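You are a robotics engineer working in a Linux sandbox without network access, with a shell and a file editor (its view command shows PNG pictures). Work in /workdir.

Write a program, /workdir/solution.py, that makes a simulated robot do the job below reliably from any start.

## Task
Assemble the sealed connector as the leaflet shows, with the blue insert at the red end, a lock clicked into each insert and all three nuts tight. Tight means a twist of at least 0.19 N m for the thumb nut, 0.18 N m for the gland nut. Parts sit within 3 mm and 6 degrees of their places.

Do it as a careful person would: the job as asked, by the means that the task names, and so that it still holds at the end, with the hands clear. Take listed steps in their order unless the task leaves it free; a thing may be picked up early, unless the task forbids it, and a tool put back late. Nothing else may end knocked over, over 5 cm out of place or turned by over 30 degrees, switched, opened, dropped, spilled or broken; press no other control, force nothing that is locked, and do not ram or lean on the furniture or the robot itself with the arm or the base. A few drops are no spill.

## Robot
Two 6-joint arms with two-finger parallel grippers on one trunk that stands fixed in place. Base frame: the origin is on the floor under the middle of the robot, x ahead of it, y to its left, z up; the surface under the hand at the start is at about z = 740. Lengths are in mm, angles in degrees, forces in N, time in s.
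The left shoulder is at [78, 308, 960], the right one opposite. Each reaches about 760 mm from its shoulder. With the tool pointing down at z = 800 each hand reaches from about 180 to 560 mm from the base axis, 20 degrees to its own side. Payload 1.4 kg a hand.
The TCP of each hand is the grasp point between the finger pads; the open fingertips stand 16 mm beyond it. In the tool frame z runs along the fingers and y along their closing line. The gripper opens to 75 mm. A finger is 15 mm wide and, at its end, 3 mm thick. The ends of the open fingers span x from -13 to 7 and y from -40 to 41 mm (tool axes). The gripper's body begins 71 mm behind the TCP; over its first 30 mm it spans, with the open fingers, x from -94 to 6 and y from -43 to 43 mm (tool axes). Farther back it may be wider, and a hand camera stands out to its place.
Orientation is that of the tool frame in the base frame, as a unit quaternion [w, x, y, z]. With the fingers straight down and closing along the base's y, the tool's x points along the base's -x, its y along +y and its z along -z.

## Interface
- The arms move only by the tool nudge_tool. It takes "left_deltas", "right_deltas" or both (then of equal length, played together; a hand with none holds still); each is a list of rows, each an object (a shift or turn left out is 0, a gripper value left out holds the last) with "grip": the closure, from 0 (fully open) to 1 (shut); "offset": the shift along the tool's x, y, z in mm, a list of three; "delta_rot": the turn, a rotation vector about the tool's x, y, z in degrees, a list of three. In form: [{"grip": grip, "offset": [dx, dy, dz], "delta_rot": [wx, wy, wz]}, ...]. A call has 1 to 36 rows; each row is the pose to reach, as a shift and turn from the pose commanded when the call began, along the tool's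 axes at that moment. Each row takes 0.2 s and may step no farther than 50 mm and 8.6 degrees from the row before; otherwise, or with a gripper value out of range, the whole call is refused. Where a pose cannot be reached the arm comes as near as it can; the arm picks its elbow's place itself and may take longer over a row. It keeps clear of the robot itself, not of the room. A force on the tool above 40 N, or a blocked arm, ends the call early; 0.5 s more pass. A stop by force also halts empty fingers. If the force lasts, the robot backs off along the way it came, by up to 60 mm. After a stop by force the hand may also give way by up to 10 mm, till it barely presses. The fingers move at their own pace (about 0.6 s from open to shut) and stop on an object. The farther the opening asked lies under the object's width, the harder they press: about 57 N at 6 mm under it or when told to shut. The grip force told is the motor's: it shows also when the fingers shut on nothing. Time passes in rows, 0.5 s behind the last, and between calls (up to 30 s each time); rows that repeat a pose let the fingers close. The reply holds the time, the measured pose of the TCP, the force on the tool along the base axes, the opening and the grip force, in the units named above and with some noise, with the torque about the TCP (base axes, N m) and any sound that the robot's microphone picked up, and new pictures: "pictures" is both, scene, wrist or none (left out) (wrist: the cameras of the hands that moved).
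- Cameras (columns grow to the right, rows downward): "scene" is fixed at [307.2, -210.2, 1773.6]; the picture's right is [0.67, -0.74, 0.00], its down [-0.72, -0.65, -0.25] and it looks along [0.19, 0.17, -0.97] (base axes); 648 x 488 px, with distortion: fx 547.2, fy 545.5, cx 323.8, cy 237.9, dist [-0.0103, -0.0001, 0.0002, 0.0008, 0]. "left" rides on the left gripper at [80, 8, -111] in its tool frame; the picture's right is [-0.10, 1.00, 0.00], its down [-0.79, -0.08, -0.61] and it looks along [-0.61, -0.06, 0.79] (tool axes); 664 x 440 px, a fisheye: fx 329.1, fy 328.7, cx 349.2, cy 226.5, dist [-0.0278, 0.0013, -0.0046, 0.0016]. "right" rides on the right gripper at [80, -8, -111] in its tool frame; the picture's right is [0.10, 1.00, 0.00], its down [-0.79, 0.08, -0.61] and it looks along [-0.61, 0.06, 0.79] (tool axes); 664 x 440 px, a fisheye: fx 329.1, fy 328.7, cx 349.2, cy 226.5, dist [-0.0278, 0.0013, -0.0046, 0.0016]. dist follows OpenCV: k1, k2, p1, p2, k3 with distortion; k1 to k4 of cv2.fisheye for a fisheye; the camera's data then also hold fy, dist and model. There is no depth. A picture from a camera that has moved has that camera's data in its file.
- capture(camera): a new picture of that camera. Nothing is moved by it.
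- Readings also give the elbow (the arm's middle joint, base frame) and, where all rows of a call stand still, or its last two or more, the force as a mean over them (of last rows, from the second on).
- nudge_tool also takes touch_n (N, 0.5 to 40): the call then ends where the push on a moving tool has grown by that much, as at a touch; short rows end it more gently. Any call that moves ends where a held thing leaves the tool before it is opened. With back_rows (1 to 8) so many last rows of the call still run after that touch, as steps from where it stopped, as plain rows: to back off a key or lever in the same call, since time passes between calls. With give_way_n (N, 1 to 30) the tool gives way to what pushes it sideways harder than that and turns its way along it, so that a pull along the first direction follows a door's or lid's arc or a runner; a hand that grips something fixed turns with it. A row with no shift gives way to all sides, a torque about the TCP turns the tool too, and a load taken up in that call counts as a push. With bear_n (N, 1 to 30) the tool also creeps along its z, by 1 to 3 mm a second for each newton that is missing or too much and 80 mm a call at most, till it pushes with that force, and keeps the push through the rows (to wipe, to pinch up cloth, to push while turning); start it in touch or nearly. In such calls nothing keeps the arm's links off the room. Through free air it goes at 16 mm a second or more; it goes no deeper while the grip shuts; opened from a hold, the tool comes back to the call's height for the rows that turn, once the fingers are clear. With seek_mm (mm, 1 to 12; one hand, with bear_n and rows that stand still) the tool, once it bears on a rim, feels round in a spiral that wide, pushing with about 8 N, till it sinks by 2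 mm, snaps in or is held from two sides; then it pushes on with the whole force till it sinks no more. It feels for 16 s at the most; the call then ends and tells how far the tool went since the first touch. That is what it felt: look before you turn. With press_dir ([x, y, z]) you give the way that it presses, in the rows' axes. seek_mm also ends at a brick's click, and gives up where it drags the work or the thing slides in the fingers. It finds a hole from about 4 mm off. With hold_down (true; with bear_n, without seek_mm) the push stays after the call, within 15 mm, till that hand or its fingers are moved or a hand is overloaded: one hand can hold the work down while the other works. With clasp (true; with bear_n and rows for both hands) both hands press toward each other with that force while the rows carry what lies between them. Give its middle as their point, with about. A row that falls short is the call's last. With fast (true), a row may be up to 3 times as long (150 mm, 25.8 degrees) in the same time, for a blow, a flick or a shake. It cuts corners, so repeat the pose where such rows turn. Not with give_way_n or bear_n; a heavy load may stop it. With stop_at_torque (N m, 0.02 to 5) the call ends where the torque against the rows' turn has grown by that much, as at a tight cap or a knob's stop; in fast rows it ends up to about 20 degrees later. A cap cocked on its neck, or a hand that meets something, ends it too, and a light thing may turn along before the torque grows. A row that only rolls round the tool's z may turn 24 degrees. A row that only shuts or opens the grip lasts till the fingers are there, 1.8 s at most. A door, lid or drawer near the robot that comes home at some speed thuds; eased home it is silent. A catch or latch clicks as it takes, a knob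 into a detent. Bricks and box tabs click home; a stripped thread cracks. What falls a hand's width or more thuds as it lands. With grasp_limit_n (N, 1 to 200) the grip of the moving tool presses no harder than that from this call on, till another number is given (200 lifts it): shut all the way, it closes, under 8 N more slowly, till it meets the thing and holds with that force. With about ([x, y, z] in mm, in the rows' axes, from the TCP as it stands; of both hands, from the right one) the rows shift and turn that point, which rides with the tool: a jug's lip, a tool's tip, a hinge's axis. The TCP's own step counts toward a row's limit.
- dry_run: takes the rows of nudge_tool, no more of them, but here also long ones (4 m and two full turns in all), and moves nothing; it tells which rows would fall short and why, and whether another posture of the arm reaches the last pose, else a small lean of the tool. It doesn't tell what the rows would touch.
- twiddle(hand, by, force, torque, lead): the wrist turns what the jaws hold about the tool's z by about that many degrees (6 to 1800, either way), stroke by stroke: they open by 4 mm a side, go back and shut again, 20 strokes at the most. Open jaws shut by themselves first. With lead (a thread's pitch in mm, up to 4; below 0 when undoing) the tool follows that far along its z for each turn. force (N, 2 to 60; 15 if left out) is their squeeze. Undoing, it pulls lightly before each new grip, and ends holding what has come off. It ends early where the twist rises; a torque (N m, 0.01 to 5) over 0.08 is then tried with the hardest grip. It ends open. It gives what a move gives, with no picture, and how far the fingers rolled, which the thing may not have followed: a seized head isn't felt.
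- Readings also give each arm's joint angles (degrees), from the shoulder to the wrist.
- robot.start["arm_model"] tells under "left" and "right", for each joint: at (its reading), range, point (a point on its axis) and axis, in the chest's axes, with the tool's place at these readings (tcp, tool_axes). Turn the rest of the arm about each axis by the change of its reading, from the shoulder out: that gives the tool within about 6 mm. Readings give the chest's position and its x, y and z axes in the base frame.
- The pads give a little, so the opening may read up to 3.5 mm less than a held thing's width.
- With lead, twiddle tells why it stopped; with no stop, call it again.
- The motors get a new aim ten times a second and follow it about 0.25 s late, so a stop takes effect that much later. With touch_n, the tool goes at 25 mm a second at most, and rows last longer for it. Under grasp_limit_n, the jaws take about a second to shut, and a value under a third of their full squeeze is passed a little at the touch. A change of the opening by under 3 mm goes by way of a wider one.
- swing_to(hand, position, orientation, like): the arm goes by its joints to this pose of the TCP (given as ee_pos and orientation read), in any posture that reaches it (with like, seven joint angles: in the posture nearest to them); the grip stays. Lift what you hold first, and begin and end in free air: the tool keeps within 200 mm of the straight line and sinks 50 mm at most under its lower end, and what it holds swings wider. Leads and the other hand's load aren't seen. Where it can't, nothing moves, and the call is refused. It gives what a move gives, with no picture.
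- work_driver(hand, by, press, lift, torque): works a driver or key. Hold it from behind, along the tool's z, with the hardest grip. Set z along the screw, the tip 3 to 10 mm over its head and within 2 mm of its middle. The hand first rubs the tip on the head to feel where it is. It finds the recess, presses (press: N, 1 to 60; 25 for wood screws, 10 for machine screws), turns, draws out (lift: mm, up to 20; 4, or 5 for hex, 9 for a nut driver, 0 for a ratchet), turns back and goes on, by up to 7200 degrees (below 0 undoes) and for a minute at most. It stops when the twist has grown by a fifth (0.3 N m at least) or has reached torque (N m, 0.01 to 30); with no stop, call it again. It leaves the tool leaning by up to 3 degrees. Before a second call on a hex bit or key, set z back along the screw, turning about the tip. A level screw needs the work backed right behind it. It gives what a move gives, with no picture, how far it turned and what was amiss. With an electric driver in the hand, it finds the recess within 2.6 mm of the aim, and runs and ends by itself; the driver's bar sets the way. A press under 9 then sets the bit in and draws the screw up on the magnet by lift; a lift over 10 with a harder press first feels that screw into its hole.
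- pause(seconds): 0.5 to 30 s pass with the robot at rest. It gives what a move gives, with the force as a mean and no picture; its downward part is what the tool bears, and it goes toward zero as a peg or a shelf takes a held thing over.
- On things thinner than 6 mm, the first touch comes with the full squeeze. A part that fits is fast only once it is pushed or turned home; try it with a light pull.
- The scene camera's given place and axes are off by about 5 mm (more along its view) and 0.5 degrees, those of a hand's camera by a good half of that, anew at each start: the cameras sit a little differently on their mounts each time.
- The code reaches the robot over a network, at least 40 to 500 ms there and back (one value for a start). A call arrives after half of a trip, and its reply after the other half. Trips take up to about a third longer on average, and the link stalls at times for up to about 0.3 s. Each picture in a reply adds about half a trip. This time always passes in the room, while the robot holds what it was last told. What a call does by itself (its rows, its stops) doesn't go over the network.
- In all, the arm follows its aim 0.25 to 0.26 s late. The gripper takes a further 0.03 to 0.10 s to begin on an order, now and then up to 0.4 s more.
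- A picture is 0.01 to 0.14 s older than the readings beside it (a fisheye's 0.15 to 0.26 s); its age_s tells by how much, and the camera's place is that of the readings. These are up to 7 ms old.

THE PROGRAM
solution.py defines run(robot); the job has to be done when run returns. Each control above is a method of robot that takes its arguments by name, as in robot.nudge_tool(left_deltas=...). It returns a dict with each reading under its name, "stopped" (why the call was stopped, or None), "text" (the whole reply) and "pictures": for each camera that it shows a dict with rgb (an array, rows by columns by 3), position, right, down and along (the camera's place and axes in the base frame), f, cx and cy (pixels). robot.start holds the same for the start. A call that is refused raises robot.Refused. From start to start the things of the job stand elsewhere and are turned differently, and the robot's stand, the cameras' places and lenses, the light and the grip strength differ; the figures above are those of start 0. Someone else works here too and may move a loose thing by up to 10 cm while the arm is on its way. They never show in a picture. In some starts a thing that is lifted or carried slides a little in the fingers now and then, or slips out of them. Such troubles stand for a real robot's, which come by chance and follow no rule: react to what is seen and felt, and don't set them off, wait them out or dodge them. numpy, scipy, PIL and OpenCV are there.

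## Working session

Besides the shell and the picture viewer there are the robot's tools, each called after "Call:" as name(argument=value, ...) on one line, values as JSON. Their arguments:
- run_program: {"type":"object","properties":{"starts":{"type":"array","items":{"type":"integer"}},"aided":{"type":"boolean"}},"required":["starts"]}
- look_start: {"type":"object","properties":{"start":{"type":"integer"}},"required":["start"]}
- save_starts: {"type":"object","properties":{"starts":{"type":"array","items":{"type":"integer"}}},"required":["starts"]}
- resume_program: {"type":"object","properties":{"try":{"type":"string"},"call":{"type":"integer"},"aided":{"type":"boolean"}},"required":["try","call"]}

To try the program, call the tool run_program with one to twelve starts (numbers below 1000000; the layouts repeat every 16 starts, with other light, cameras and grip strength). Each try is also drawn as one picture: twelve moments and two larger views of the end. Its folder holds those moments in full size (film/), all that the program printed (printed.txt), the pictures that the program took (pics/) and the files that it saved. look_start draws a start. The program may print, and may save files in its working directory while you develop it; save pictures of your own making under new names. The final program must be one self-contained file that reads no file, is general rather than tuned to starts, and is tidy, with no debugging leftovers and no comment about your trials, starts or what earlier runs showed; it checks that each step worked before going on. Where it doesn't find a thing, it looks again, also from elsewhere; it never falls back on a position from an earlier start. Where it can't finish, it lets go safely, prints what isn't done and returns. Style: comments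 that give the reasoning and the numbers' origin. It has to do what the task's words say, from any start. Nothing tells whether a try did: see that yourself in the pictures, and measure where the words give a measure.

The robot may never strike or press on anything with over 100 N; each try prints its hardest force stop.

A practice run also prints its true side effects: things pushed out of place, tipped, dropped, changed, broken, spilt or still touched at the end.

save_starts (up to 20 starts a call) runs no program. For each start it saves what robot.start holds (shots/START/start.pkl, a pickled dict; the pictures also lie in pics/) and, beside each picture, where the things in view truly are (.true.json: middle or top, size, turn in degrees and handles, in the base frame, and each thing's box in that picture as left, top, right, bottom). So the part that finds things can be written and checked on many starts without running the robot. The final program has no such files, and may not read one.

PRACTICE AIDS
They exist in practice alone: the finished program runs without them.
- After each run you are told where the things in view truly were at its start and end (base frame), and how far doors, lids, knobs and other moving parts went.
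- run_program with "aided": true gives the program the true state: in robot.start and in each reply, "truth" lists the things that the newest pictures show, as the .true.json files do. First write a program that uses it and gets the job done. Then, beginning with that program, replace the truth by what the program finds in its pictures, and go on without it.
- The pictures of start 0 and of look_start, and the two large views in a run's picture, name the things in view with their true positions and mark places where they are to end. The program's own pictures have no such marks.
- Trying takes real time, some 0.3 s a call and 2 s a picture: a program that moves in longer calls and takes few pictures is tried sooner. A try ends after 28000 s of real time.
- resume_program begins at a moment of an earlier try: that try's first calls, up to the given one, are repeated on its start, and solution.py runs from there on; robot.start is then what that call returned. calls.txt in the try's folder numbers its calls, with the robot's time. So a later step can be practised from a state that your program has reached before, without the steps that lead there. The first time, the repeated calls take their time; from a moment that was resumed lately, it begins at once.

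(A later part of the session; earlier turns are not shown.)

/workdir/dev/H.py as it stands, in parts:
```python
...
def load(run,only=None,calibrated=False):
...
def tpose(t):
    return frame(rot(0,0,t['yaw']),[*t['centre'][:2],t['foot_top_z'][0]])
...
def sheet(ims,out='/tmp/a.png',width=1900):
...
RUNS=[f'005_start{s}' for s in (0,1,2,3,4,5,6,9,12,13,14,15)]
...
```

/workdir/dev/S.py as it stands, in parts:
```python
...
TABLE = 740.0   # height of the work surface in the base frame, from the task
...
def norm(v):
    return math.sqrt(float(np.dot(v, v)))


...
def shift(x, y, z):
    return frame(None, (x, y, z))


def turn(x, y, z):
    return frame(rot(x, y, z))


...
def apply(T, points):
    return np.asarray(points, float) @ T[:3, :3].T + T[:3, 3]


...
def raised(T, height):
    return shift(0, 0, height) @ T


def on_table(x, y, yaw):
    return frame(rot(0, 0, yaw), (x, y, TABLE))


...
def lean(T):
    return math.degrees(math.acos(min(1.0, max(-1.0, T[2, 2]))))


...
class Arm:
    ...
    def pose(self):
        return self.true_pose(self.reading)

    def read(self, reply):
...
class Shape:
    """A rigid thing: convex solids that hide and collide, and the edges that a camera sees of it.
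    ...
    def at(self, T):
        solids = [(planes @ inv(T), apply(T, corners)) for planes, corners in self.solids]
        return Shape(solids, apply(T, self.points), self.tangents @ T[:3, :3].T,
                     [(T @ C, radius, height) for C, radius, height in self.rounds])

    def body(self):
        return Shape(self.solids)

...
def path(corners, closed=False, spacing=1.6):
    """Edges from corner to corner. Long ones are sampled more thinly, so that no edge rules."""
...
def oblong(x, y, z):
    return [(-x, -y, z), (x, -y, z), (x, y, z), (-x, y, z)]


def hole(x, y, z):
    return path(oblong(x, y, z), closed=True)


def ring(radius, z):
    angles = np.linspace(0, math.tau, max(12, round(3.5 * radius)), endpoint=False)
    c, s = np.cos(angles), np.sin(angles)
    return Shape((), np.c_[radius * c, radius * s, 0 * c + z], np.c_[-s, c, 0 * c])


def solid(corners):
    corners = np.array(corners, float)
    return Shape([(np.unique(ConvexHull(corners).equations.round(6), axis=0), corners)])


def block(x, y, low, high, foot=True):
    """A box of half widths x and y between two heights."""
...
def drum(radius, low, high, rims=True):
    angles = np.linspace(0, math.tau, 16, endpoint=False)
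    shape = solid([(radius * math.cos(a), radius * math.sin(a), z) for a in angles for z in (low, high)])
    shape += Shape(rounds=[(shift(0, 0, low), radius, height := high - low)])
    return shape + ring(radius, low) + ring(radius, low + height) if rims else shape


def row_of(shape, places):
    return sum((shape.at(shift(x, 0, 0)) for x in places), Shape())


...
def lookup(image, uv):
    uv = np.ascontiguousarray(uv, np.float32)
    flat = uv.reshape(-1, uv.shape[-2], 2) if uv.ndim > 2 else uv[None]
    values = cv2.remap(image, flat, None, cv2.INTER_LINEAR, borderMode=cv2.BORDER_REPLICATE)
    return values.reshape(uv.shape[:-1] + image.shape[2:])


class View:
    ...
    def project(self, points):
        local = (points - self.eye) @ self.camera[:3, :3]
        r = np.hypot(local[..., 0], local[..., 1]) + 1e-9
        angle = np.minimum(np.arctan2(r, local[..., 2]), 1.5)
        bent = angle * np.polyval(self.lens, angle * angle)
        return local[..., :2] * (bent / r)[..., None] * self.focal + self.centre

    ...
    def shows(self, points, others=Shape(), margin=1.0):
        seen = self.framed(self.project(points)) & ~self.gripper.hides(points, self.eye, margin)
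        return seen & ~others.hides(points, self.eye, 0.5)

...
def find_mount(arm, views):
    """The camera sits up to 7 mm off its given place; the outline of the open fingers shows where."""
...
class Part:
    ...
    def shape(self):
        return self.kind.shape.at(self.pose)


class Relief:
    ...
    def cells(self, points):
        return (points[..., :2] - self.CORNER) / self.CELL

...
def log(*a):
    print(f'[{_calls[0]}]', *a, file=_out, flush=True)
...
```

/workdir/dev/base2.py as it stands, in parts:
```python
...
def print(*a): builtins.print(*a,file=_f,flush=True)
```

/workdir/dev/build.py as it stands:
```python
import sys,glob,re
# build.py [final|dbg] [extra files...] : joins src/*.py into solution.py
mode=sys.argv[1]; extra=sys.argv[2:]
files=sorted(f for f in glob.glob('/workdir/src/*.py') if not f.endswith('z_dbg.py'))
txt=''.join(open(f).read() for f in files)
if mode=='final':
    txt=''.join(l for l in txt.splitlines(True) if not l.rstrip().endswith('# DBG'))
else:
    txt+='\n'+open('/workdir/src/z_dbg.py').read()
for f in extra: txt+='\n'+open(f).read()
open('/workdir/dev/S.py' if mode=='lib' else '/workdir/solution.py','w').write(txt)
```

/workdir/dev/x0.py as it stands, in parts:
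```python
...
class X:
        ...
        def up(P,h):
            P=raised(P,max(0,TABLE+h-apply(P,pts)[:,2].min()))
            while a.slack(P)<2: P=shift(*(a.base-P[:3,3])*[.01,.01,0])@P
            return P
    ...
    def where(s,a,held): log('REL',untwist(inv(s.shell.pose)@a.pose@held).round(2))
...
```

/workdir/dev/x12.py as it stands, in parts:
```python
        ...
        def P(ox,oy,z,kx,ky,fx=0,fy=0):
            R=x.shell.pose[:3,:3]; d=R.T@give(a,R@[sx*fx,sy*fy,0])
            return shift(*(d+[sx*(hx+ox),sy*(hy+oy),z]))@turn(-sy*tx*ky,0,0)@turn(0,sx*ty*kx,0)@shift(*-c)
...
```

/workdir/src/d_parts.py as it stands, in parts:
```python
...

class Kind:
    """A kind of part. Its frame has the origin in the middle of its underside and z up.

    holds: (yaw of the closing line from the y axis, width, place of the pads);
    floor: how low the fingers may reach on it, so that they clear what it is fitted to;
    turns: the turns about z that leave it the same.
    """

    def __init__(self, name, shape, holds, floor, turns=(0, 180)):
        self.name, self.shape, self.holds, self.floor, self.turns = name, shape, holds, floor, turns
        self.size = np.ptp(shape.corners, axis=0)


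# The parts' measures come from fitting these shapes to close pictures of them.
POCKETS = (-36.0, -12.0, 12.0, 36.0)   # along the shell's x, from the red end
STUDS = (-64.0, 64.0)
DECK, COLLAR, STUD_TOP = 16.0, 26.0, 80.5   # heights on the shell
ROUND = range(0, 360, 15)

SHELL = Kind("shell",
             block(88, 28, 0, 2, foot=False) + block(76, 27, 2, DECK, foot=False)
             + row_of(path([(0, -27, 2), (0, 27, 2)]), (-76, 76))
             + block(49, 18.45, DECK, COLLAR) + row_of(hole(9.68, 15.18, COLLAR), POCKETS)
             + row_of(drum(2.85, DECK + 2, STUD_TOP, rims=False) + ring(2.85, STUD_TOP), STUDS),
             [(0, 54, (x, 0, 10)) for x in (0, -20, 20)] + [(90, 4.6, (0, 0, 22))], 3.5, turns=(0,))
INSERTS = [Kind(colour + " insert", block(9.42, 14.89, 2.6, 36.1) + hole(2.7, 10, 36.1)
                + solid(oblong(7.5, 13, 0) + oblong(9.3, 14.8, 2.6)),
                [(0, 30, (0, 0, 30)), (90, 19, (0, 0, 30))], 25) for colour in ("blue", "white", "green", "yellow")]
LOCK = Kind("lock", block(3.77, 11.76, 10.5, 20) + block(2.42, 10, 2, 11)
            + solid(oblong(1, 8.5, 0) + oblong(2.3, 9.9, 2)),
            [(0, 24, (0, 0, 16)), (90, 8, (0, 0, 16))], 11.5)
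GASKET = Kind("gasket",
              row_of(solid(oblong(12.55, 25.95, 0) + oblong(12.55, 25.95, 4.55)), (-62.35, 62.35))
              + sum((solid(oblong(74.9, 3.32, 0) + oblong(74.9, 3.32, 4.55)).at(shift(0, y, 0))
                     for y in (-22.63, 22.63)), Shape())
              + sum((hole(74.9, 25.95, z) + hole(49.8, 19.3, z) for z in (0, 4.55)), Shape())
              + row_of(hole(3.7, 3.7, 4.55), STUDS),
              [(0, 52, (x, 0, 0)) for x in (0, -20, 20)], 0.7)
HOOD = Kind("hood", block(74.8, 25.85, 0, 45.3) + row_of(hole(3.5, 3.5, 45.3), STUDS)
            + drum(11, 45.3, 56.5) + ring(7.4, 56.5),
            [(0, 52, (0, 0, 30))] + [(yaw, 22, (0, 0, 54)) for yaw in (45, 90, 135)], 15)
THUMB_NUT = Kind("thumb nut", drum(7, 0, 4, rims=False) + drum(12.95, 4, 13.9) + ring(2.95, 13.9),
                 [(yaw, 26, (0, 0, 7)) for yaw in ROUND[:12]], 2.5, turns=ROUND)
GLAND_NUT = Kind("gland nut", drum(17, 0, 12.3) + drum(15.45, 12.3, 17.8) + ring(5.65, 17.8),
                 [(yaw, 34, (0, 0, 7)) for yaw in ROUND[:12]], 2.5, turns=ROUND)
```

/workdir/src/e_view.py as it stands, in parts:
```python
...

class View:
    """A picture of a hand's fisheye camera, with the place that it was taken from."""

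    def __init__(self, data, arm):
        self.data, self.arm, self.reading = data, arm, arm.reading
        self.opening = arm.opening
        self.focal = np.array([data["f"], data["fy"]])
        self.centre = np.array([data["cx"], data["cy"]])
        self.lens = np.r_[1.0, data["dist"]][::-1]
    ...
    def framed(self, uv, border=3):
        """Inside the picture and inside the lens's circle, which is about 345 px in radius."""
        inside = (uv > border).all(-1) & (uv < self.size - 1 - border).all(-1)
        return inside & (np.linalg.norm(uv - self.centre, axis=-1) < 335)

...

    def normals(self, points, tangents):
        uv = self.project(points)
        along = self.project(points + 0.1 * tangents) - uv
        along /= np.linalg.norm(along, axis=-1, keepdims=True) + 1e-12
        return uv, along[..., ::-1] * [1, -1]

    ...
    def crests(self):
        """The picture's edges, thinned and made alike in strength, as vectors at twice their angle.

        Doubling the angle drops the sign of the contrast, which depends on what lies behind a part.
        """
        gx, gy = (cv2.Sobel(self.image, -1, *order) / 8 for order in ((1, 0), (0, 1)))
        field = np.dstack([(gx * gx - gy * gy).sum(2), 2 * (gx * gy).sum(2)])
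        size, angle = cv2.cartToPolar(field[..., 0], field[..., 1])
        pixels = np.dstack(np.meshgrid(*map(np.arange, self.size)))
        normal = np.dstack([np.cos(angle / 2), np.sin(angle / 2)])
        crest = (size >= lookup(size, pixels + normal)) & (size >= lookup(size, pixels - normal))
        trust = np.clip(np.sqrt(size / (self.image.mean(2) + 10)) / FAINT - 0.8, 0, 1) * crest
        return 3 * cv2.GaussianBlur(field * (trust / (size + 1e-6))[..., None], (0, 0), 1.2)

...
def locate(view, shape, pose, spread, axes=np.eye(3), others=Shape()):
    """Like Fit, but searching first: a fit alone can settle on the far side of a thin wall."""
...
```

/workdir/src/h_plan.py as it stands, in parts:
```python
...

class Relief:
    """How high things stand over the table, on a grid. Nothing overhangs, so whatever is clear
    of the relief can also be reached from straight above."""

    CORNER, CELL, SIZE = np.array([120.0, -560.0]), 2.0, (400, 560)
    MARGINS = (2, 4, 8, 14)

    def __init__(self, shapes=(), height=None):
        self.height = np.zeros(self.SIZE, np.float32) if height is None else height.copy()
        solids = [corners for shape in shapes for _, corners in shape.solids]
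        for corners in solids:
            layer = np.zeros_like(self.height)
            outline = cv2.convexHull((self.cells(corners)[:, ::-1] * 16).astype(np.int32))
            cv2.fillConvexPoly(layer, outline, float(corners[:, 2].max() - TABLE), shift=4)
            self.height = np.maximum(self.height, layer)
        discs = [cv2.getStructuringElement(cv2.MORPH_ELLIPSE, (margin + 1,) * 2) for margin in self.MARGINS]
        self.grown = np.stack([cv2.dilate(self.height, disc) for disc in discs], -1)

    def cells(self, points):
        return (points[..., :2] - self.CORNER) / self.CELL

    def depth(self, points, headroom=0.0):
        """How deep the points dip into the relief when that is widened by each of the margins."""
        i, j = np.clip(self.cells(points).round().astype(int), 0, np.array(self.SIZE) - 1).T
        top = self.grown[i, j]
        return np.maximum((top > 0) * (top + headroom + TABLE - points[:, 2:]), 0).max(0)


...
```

View /tmp/a.png

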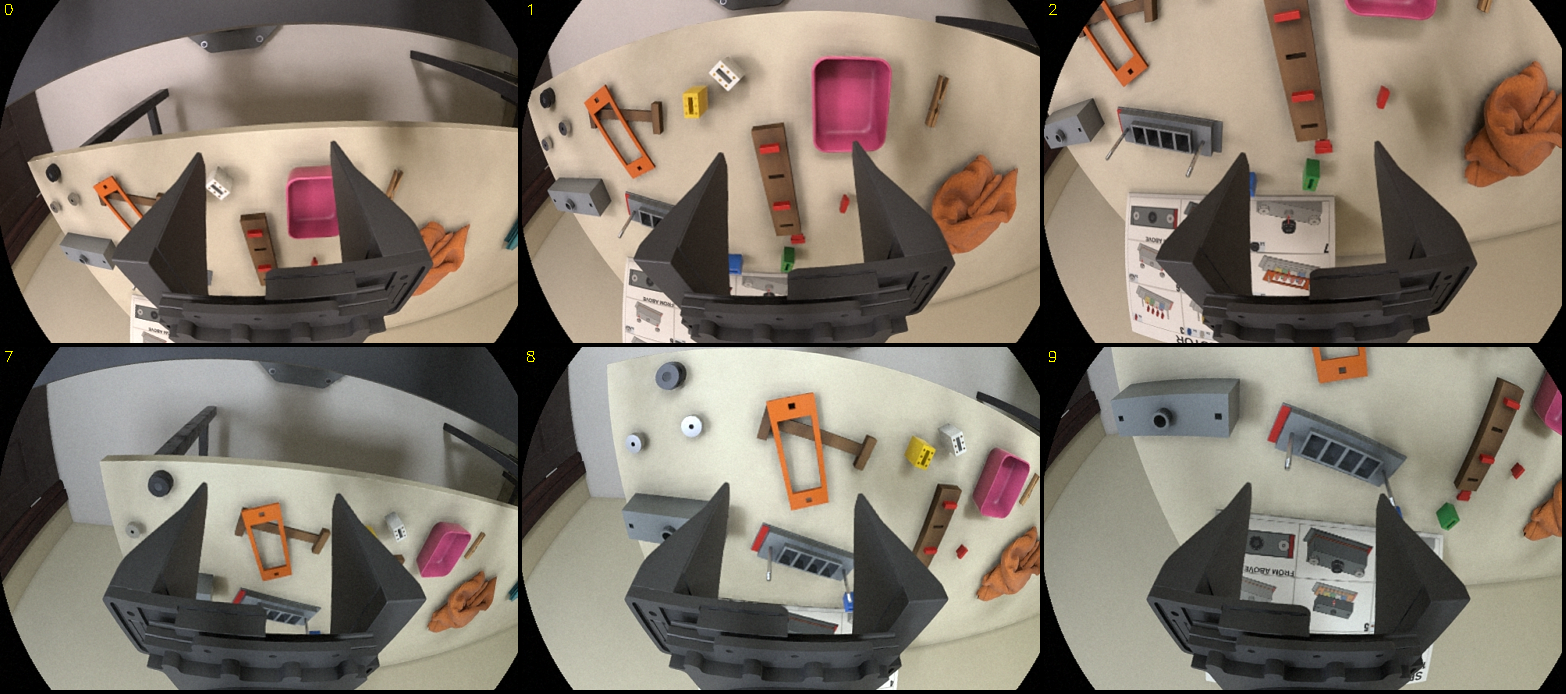

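```bash
cd /workdir/dev; cat > d1.py <<'E'
from H import *
ims=[]
for run,i in (('005_start0',8),('005_start2',1),('005_start4',8),('005_start9',1),('005_start13',8),('005_start15',1)):
    robot,arms,views=load(run,only=[i]); v=views[i]
    G=np.c_[np.mgrid[300:600:10,-250:300:10].reshape(2,-1).T,np.full(30*55,740.)]; G=G[v.shows(G,margin=5)]
    ref=np.median(lookup(v.image,v.project(G)),0)
    L=np.log((cv2.GaussianBlur(v.image,(0,0),1.2)+8)/(ref+8)); d=L[...,2]-L[...,0]
    a=np.clip(128+d*800,0,255).astype(np.uint8)
    ims.append(cv2.resize(np.vstack([cv2.cvtColor(a,cv2.COLOR_GRAY2BGR)[:300],v.data['rgb'][:300,:,::-1]]),None,fx=.78,fy=.78,interpolation=cv2.INTER_AREA))
sheet(ims,width=1600)
E
python3 d1.py
```

```text
(no output)
```

View /tmp/a.png

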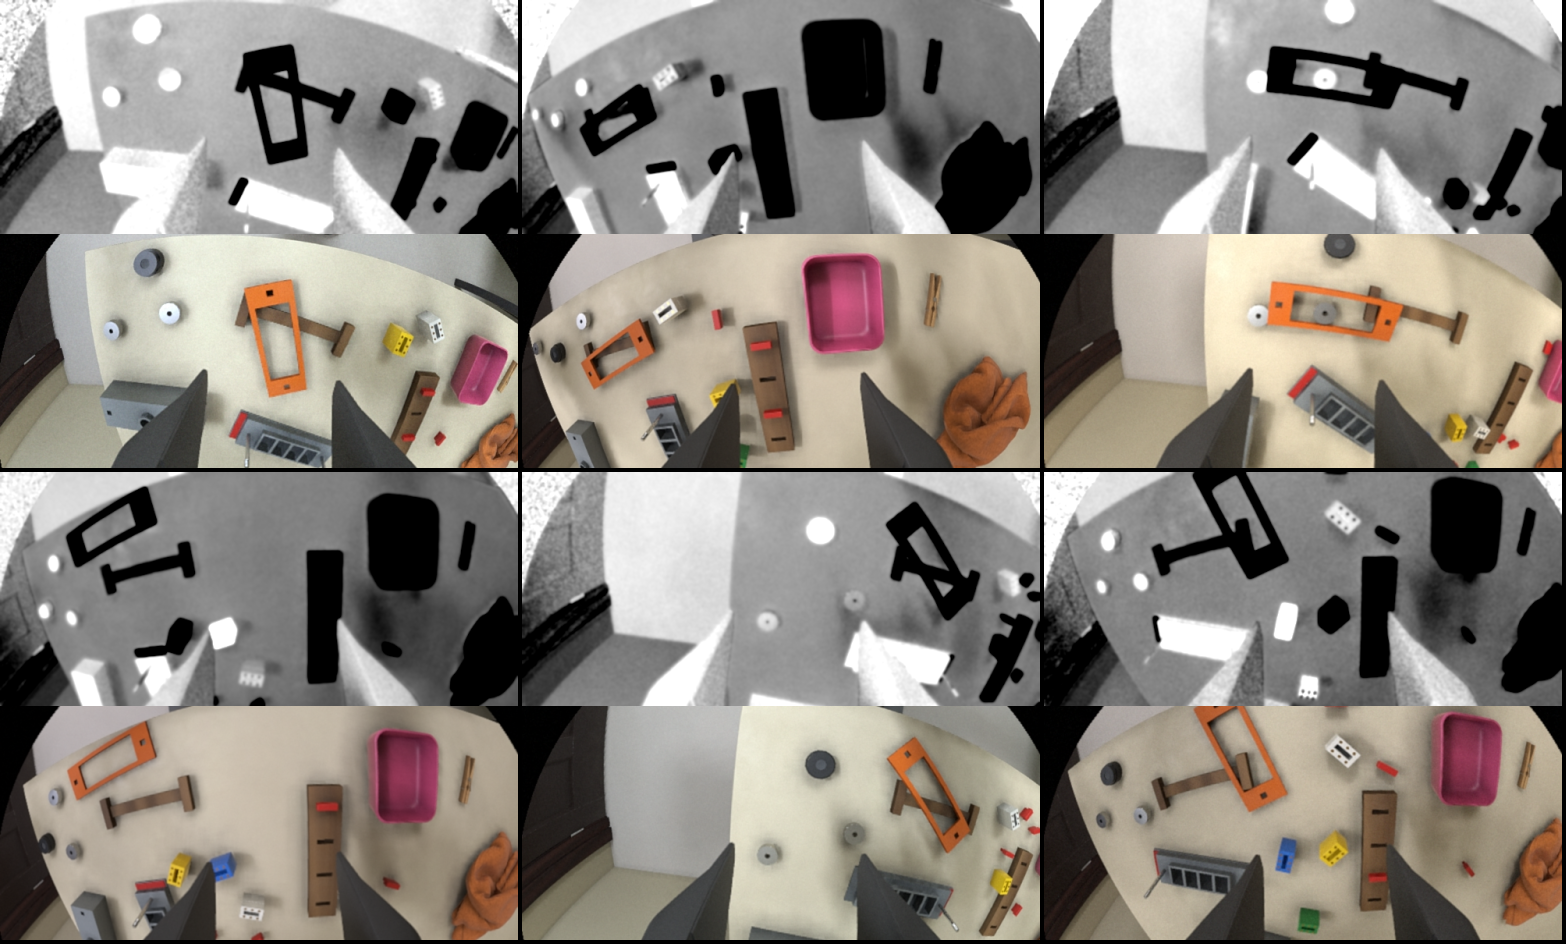

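```bash
cd /workdir; python3 - <<'E'
import re
s=open('src/d_parts.py').read()
old=s[s.index('class Kind:'):s.index('# The parts\' measures')]
new='''class Kind:
    """A kind of part. Its frame has the origin in the middle of its underside and z up.

    tint: log of red and of blue over green, as against the table; None for grey and white.
    holds: (yaw of the closing line from the y axis, width, place of the pads).
    floor: how low the fingers may reach on it, so that they clear what it is fitted to.
    turns: the turns about z that leave it the same.
    tumbles: the turns from upright that it can rest in; perch: how high it may stand on a holder.
    """

    def __init__(self, name, shape, tint, holds, floor, turns=(0, 180), tumbles=(), perch=0):
        self.name, self.shape, self.tint, self.holds = name, shape, tint, holds
        self.floor, self.turns, self.perch = floor, turns, perch
        self.size, self.middle = np.ptp(shape.corners, axis=0), shape.corners.mean(0)
        self.middle[2] = self.size[2] / 2
        self.rests = [np.eye(4)]
        for T in (turn(*angles) for angles in tumbles):
            corners = apply(T, shape.corners)
            self.rests.append(shift(*-apply(T, self.middle)[:2], -corners[:, 2].min()) @ T)


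'''
s=s.replace(old,new)
s=s.replace("ROUND = range(0, 360, 15)\n","ROUND = range(0, 360, 15)\nFLAT_SIDE, NARROW_SIDE, HEAD = (0, 90, 0), (90, 0, 0), (180, 0, 0)\nRED = (1.02, -0.02)\n")
s=s[:s.index('SHELL = Kind')]+'''SHELL = Kind("shell",
             block(88, 28, 0, 2, foot=False) + block(76, 27, 2, DECK, foot=False)
             + row_of(path([(0, -27, 2), (0, 27, 2)]), (-76, 76))
             + block(49, 18.45, DECK, COLLAR) + row_of(hole(9.68, 15.18, COLLAR), POCKETS)
             + row_of(drum(2.85, DECK + 2, STUD_TOP, rims=False) + ring(2.85, STUD_TOP), STUDS),
             None, [(0, 54, (x, 0, 10)) for x in (0, -20, 20)] + [(90, 4.6, (0, 0, 22))], 3.5, turns=(0,))
INSERTS = [Kind(colour + " insert", block(9.42, 14.89, 2.6, 36.1) + hole(2.7, 10, 36.1)
                + block(7.5, 13, 0, 2.7), tint,
                [(0, 30, (0, 0, 30)), (90, 19, (0, 0, 30))], 25, tumbles=(FLAT_SIDE, NARROW_SIDE, HEAD))
           for colour, tint in (("blue", (-0.53, 0.62)), ("white", None),   # the leaflet's order
                                ("green", (-0.69, -0.47)), ("yellow", (0.11, -1.19)))]
LOCK = Kind("lock", block(3.77, 11.76, 10.5, 20) + block(2.42, 10, 2, 11)
            + solid(oblong(1, 8.5, 0) + oblong(2.3, 9.9, 2)), RED,
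            [(0, 24, (0, 0, 16)), (90, 8, (0, 0, 16))], 11.5, tumbles=(FLAT_SIDE, NARROW_SIDE, HEAD), perch=7)
GASKET = Kind("gasket",
              row_of(solid(oblong(12.55, 25.95, 0) + oblong(12.55, 25.95, 4.55)), (-62.35, 62.35))
              + sum((solid(oblong(74.9, 3.32, 0) + oblong(74.9, 3.32, 4.55)).at(shift(0, y, 0))
                     for y in (-22.63, 22.63)), Shape())
              + sum((hole(74.9, 25.95, z) + hole(49.8, 19.3, z) for z in (0, 4.55)), Shape())
              + row_of(hole(3.7, 3.7, 4.55), STUDS), (0.55, -0.52),
              [(0, 52, (x, 0, 0)) for x in (0, -20, 20)], 0.7, perch=12)
HOOD = Kind("hood", block(74.8, 25.85, 0, 45.3) + row_of(hole(3.5, 3.5, 45.3), STUDS)
            + drum(11, 45.3, 56.5) + ring(7.4, 56.5), None,
            [(0, 52, (0, 0, 30))] + [(yaw, 22, (0, 0, 54)) for yaw in (45, 90, 135)], 15,
            tumbles=(NARROW_SIDE,))
THUMB_NUT = Kind("thumb nut", drum(7, 0, 4, rims=False) + drum(12.95, 4, 13.9) + ring(2.95, 13.9), None,
                 [(yaw, 26, (0, 0, 7)) for yaw in ROUND[:12]], 2.5, turns=ROUND, tumbles=(NARROW_SIDE, HEAD))
GLAND_NUT = Kind("gland nut", drum(17, 0, 12.3) + drum(15.45, 12.3, 17.8) + ring(5.65, 17.8), None,
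                 [(yaw, 34, (0, 0, 7)) for yaw in ROUND[:12]], 2.5, turns=ROUND, tumbles=(NARROW_SIDE, HEAD))
'''
open('src/d_parts.py','w').write(s)
E
grep -n "stepped\|nose" -r dev/*.py | head; ls runs/006_start2 | head; python3 - <<'E'
import pickle
st=pickle.load(open('/workdir/runs/005_start4/start.pkl','rb'))
for t in st['truth'][:30]: print({k:v for k,v in t.items() if k not in('box',)})
E
```

```text
dev/x12.py:4:def plug2(x,p,hole,hx,hy,nose,ty,tx,mx,my,dip,depth,force,arms,ok,trials):
dev/x12.py:9:        c=np.array([sx*hx,sy*hy,nose])
dev/x12.py:17:        Q=inv(x.shell.pose@hole)@a.pose@held@inv(t); return f'{(apply(Q,[sx*hx,sy*hy,nose])-[sx*hx,sy*hy,0]).round(1)} {rotvec(Q).round(1)} {a.force.round(1)}'
dev/x12.py:18:    zz=lambda:(inv(x.shell.pose@hole)@a.pose@held)[2,3]+nose
dev/x12.py:35:        if z<nose-depth+4: log('PUSH',z,rel(),extra(a.reply))
calls.txt
film
film.png
out.txt
pics
printed.txt
solution.py
start.pkl
views.pkl
{'name': 'connector shell', 'centre': [512.0, -73.0, 780.0], 'size': [176.0, 56.0, 81.0], 'yaw': 60.0, 'tilt': 0, 'foot_top_z': [740.0, 821.0]}
{'name': 'blue contact insert', 'centre': [535.0, 55.0, 758.0], 'size': [19.0, 30.0, 36.0], 'yaw': 161.0, 'tilt': 0, 'foot_top_z': [740.0, 776.0]}
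{'name': 'white contact insert', 'centre': [495.0, 148.0, 758.0], 'size': [19.0, 30.0, 36.0], 'yaw': -9.0, 'tilt': 0, 'foot_top_z': [740.0, 776.0]}
{'name': 'green contact insert', 'centre': [603.0, 206.0, 758.0], 'size': [19.0, 30.0, 36.0], 'yaw': 96.0, 'tilt': 0, 'foot_top_z': [740.0, 776.0]}
{'name': 'yellow contact insert', 'centre': [502.0, 102.0, 758.0], 'size': [19.0, 30.0, 36.0], 'yaw': 99.0, 'tilt': 0, 'foot_top_z': [740.0, 776.0]}
{'name': 'gasket', 'centre': [369.0, -118.0, 755.0], 'size': [150.0, 52.0, 5.0], 'yaw': -91.0, 'tilt': 13, 'foot_top_z': [740.0, 769.0]}
{'name': 'connector hood', 'centre': [575.0, -236.0, 768.0], 'size': [150.0, 52.0, 57.0], 'yaw': -8.0, 'tilt': 0, 'foot_top_z': [740.0, 797.0]}
{'name': 'insert lock', 'centre': [325.0, 255.0, 744.0], 'size': [8.0, 24.0, 20.0], 'yaw': 95.0, 'tilt': 90, 'foot_top_z': [740.0, 748.0]}
{'name': 'insert lock', 'centre': [531.0, 287.0, 750.0], 'size': [8.0, 24.0, 20.0], 'yaw': -156.0, 'tilt': 0, 'foot_top_z': [740.0, 760.0]}
{'name': 'insert lock', 'centre': [523.0, 243.0, 744.0], 'size': [8.0, 24.0, 20.0], 'yaw': -17.0, 'tilt': 90, 'foot_top_z': [740.0, 748.0]}
{'name': 'insert lock', 'centre': [598.0, 155.0, 750.0], 'size': [8.0, 24.0, 20.0], 'yaw': 93.0, 'tilt': 0, 'foot_top_z': [740.0, 760.0]}
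{'name': 'thumb nut', 'centre': [373.0, -130.0, 747.0], 'size': [26.0, 26.0, 14.0], 'yaw': 152.0, 'tilt': 0, 'foot_top_z': [740.0, 754.0]}
{'name': 'thumb nut', 'centre': [385.0, -205.0, 747.0], 'size': [26.0, 26.0, 14.0], 'yaw': 180.0, 'tilt': 0, 'foot_top_z': [740.0, 754.0]}
{'name': 'gland nut', 'centre': [290.0, -127.0, 749.0], 'size': [34.0, 34.0, 19.0], 'yaw': -17.0, 'tilt': 0, 'foot_top_z': [740.0, 759.0]}
{'name': 'gasket rest', 'centre': [353.0, -15.0, 746.0], 'size': [136.0, 44.0, 12.0], 'yaw': -90.0, 'tilt': 0, 'foot_top_z': [740.0, 752.0]}
{'name': 'clothes peg', 'centre': [350.0, 430.0, 745.0], 'size': [72.0, 12.0, 10.0], 'yaw': -10.0, 'tilt': 0, 'foot_top_z': [740.0, 750.0]}
```

```bash
cd /workdir; python3 - <<'E'
s=open('src/d_parts.py').read()
s=s.replace("+ block(7.5, 13, 0, 2.7), tint,","+ solid(oblong(7.5, 13, 0) + oblong(9.3, 14.8, 2.6)), tint,")
open('src/d_parts.py','w').write(s)
s=open('src/e_view.py').read()
s=s.replace('''    def normals(self, points, tangents):''','''    def cover(self, shape, margin=0):
        """The pixels that a shape fills. The lens bends edges, so points along them are drawn too."""
        mask = np.zeros(self.image.shape[:2], np.uint8)
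        for _, corners in shape.solids:
            points = [corners + share * (corners[:, None] - corners) for share in (0.25, 0.5)]
            uv = self.project(np.reshape(points, (-1, 3)))
            cv2.fillConvexPoly(mask, cv2.convexHull((uv * 16).astype(np.int32)), 1, shift=4)
        return cv2.dilate(mask, disc(margin)) > 0

    @functools.cached_property
    def blind(self):
        return self.cover(self.gripper, 4) | ~self.framed(self.pixels)

    @property
    def pixels(self):
        return np.dstack(np.meshgrid(*map(np.arange, self.size)))

    @functools.cached_property
    def tints(self):
        """Log of red and of blue over green, as against the table: free of cast, light and shadow."""
        light = np.log((cv2.GaussianBlur(self.image, (0, 0), 0.9) + 8) / (self.arm.table_colour + 8))
        return (light[..., ::2] - light[..., 1:2]).astype(np.float32)

    def coloured(self, tint):
        """How much each pixel looks like a part of that tint, from 0 to 1."""
        if tint is None:   # grey and white are bluer than the table by 0.05 to 0.3; blue by 1.1
            blue = self.tints[..., 1] - self.tints[..., 0]
            plain = np.abs(self.tints.sum(2)) < 0.3
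            return np.clip(blue / 0.04 - 0.6, 0, 1) * ((blue < 0.6) & plain)
        along = self.tints @ tint / norm(tint)
        across = np.abs(self.tints @ (tint[1], -tint[0])) / norm(tint)
        return ((along > 0.55 * norm(tint)) & (across < 0.33 * along)).astype(np.float32)

    def normals(self, points, tangents):''')
s=s.replace('''        pixels = np.dstack(np.meshgrid(*map(np.arange, self.size)))
        normal = np.dstack([np.cos(angle / 2), np.sin(angle / 2)])
''','''        pixels, normal = self.pixels, np.dstack([np.cos(angle / 2), np.sin(angle / 2)])
''')
s=s.replace('''class View:''','''def disc(radius):
    return cv2.getStructuringElement(cv2.MORPH_ELLIPSE, (2 * radius + 1,) * 2)


class View:''')
open('src/e_view.py','w').write(s.rstrip()+'\n')
E
cat > src/g_find.py <<'E'


# ---------------------------------------------------------------- finding
# The table within the arms' reach, as a grid of cells.
CORNER, CELL, CELLS = np.array([130.0, -560.0]), 2.0, (330, 560)
GROUND = np.dstack([*(np.indices(CELLS) * CELL + CORNER[:, None, None]), np.full(CELLS, TABLE)])


class Part:
    def __init__(self, kind, pose):
        self.kind, self.pose = kind, pose

    @property
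    def shape(self):
        return self.kind.shape.at(self.pose)

    @property
    def middle(self):
        return apply(self.pose, self.kind.middle)


def together(parts):
    return sum((part.shape.body() for part in parts), Shape())


def table_colour(views):
    """Most of what lies between the two arms and within their reach is bare table."""
    points = GROUND[85:235:5, 155:405:5].reshape(-1, 3)
    return np.median(np.vstack([lookup(view.image, view.project(points))[view.shows(points)]
                                for view in views]), 0)


def stain(views, tint, height, others):
    """For each cell, the share of the pictures that show that tint at that height over it."""
    total, weight = np.zeros(CELLS), np.full(CELLS, 1e-9)
    for view in views:
        image = np.where(view.blind | view.cover(others, 2), np.nan, view.coloured(tint))
        values = lookup(image.astype(np.float32), view.project(GROUND + [0, 0, height]))
        near = np.isfinite(values) / np.square(GROUND - view.eye).sum(2)
        total, weight = total + near * np.nan_to_num(values), weight + near
    return (total / weight).astype(np.float32)


def patches(plan, shape, count):
    """The poses on the table at which a shape's footprint best matches the patches of a plan."""
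    reach = math.ceil(np.abs(shape.corners[:, :2]).max() * 1.2 / CELL) + 5
    best, yaws = np.zeros(CELLS, np.float32), np.zeros(CELLS)
    for yaw in range(0, 180, 5 if reach > 30 else 30):
        print_ = np.zeros((2 * reach + 1,) * 2, np.uint8)
        for _, corners in shape.at(turn(0, 0, yaw)).solids:
            outline = ((corners[:, 1::-1] / CELL + reach) * 16).astype(np.int32)
            cv2.fillConvexPoly(print_, cv2.convexHull(outline), 1, shift=4)
        border = cv2.dilate(print_, disc(4)) - print_
        match = cv2.filter2D(plan, -1, print_ / print_.sum() - 0.8 * border / border.sum())
        best, yaws = np.maximum(best, match), np.where(match > best, yaw, yaws)
    poses = []
    while len(poses) < count and best.max() > 0.15:
        i, j = np.unravel_index(best.argmax(), CELLS)
        poses.append(on_table(*GROUND[i, j, :2], yaws[i, j]))
        cv2.circle(best, (int(j), int(i)), 2 * reach // 3, 0, -1)
    return poses


def overlap(view, kind, pose, others):
    """How well a part at that pose fills the patch of its colour there, from 0 to 1."""
    shape, seen = kind.shape.at(pose), ~(view.blind | view.cover(others, 2))
    inside, colour = view.cover(shape), view.coloured(kind.tint)
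    border = view.cover(shape, 6) & ~view.cover(shape, 2)
    return (colour[inside & seen].sum() / max((inside & seen).sum(), 1)
            - colour[border & seen].sum() / max((border & seen).sum(), 1))


def examine(view, kind, guess, rest, others, slack=3.0):
    """The best fit of a part that rests in the given way near guess, and how good that is."""
    large = kind.size.max() > 60
    tilt = 6 if kind.perch and large else slack / 4   # the gasket may lie aslant on its holder
    yaw = 0.1 if kind.turns == ROUND and lean(rest) != 90 else 3 if large else 45
    spread = [slack + 2 * large, slack + 2 * large, slack + kind.perch / 2, tilt, tilt, yaw]
    starts = [raised(guess, height) @ turn(0, 0, flip) @ rest
              for height in {0, kind.perch * (lean(rest) == 0)} for flip in (0, 180)[:1 + (lean(rest) == 90)]]
    fits = [locate(view, kind.shape, start, spread, others=others) for start in starts]
    return max(((fit.score * min(1, 0.4 + overlap(view, kind, fit.pose, others)), fit) for fit in fits),
               key=lambda pair: pair[0])


def clearest(views, shape, others):
    """The pictures that show most of a shape, the one that shows it largest first."""
    corners = shape.corners
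    points = np.vstack([corners, (corners + corners.mean(0)) / 2])
    shares = [view.shows(points, others).mean() for view in views]
    worth = [share ** 3 / norm(view.eye - corners.mean(0)) for share, view in zip(shares, views)]
    return [views[i] for i in np.argsort(worth)[::-1] if shares[i] > 0.6]


def search(views, kind, others, count=1, slack=3.0):
    """Up to count parts of a kind: patches of its colour first, then the edges at each patch."""
    found = []
    for rest in kind.rests:
        shape = kind.shape.at(rest)
        plan = stain(views, kind.tint, (shape.corners[:, 2].max() + kind.perch) / 2, others)
        for guess in patches(plan, shape, 2 * count + 6):
            if any(merit > 0.7 and norm(part.middle[:2] - guess[:2, 3]) < 15 for merit, part in found):
                continue
            trials = [examine(view, kind, guess, rest, others, slack)
                      for view in clearest(views, shape.at(guess), others)[:2]]
            if trials:
                fit = max(trials, key=lambda pair: pair[0])[1]
                found.append((np.mean([merit for merit, _ in trials]), Part(kind, fit.pose)))
        found.sort(key=lambda pair: -pair[0])
        found = [(merit, part) for i, (merit, part) in enumerate(found)
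                 if all(norm(part.middle - other.middle) > 15 for _, other in found[:i])]
        if sum(merit > 0.7 for merit, _ in found) >= count:
            break
    return found
E
cd dev; cat > d2.py <<'E'
from H import *
def prep(run):
    robot,arms,views=load(run)
    for a in arms.values():
        vs=[v for v in views if v.arm is a]; find_mount(a,vs); a.table_colour=table_colour(vs[:3])
    T={(t['name'],tuple(t['centre'])):t for v in views for t in v.truth}
    return robot,arms,views,list(T.values())
if __name__=='__main__':
  for run in RUNS[int(sys.argv[1])::2]:
    robot,arms,views,T=prep(run); P=tpose([t for t in T if t['name']=='connector shell'][0]); out=[]; t0=time.time()
    for i in (1,2,8,9):
        f=search([views[i]],SHELL,Shape(),1,6)
        out.append(' '.join(f'{m:.2f}@{norm(p.pose[:2,3]-P[:2,3]):.0f}' for m,p in f[:2]))
    print(run,' | '.join(out),round(time.time()-t0))
E
python3 d2.py 0 > /tmp/o0 & sleep 2; python3 d2.py 1; wait; cat /tmp/o0
```

```text
Traceback (most recent call last):
  File "/workdir/dev/d2.py", line 12, in <module>
    f=search([views[i]],SHELL,Shape(),1,6)
  File "/workdir/dev/S.py", line 900, in search
    if all(norm(part.middle - other.middle) > 15 for _, other in found[:i])]
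       ~~~^^^^^^^^^^^^^^^^^^^^^^^^^^^^^^^^^^^^^^^^^^^^^^^^^^^^^^^^^^^^^^^^^
  File "/workdir/dev/S.py", line 900, in <genexpr>
    if all(norm(part.middle - other.middle) > 15 for _, other in found[:i])]
                ^^^^^^^^^^^
AttributeError: 'Part' object has no attribute 'middle'
Traceback (most recent call last):
  File "/workdir/dev/d2.py", line 12, in <module>
    f=search([views[i]],SHELL,Shape(),1,6)
  File "/workdir/dev/S.py", line 900, in search
    if all(norm(part.middle - other.middle) > 15 for _, other in found[:i])]
       ~~~^^^^^^^^^^^^^^^^^^^^^^^^^^^^^^^^^^^^^^^^^^^^^^^^^^^^^^^^^^^^^^^^^
  File "/workdir/dev/S.py", line 900, in <genexpr>
    if all(norm(part.middle - other.middle) > 15 for _, other in found[:i])]
                ^^^^^^^^^^^
AttributeError: 'Part' object has no attribute 'middle'
```

```bash
cd /workdir; python3 - <<'E'
s=open('src/h_plan.py').read()
s=s[:s.index('class Part:')]+s[s.index('class Relief:'):]
s=s.replace('''    CORNER, CELL, SIZE = np.array([120.0, -560.0]), 2.0, (400, 560)
''','').replace('self.SIZE','CELLS').replace('self.CORNER','CORNER').replace('self.CELL','CELL')
s=s.replace('''        discs = [cv2.getStructuringElement(cv2.MORPH_ELLIPSE, (margin + 1,) * 2) for margin in self.MARGINS]
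        self.grown = np.stack([cv2.dilate(self.height, disc) for disc in discs], -1)''','''        self.grown = np.stack([cv2.dilate(self.height, disc(int(margin / CELL))) for margin in self.MARGINS], -1)''')
open('src/h_plan.py','w').write(s)
E
cd dev; export OMP_NUM_THREADS=1 OPENBLAS_NUM_THREADS=1; python3 d2.py 0 > /tmp/o0 & sleep 2; python3 d2.py 1; wait; cat /tmp/o0
```

```text
005_start1 0.42@17 0.25@179 | 0.85@6 0.28@79 | 0.21@171 0.20@353 | 0.52@13 0.38@289 5
005_start3 0.25@154 0.23@78 | 0.88@7 0.24@152 | 0.31@393 0.26@142 | 0.84@1 0.23@390 5
005_start5 0.28@120 0.19@58 | 0.87@3 0.27@68 | 0.37@24 0.30@394 | 0.85@7 0.36@267 5
005_start9 0.23@194 0.18@54 | 0.52@22 0.33@99 | 0.30@387 0.23@40 | 0.88@16 0.33@234 5
005_start13 0.86@2 0.22@48 | 0.95@3 0.44@43 | 0.28@25 0.23@416 | 0.50@48 0.21@447 5
005_start15 0.87@15 0.29@65 | 0.92@9 0.29@316 | 0.11@55 0.11@373 | 0.84@21 0.20@122 5
005_start0 0.29@229 0.18@58 | 0.90@8 0.33@291 | 0.39@47 0.13@353 | 0.44@17 0.22@204 5
005_start2 0.26@296 0.21@325 | 0.24@357 0.22@41 | 0.12@226 0.10@78 | 0.17@253 0.15@214 5
005_start4 0.19@22 0.14@207 | 0.85@6 0.26@78 | 0.15@47 0.13@317 | 0.74@2 0.29@253 5
005_start6 0.29@258 0.28@317 | 0.47@30 0.28@163 | 0.38@26 0.17@147 | 0.52@31 0.25@310 5
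005_start12 0.23@225 0.16@225 | 0.88@4 0.30@299 | 0.10@374 0.09@51 | 0.52@8 0.25@213 5
005_start14 0.15@53 0.14@98 | 0.90@13 0.28@64 | 0.44@18 0.18@126 | 0.55@32 0.21@295 5
```

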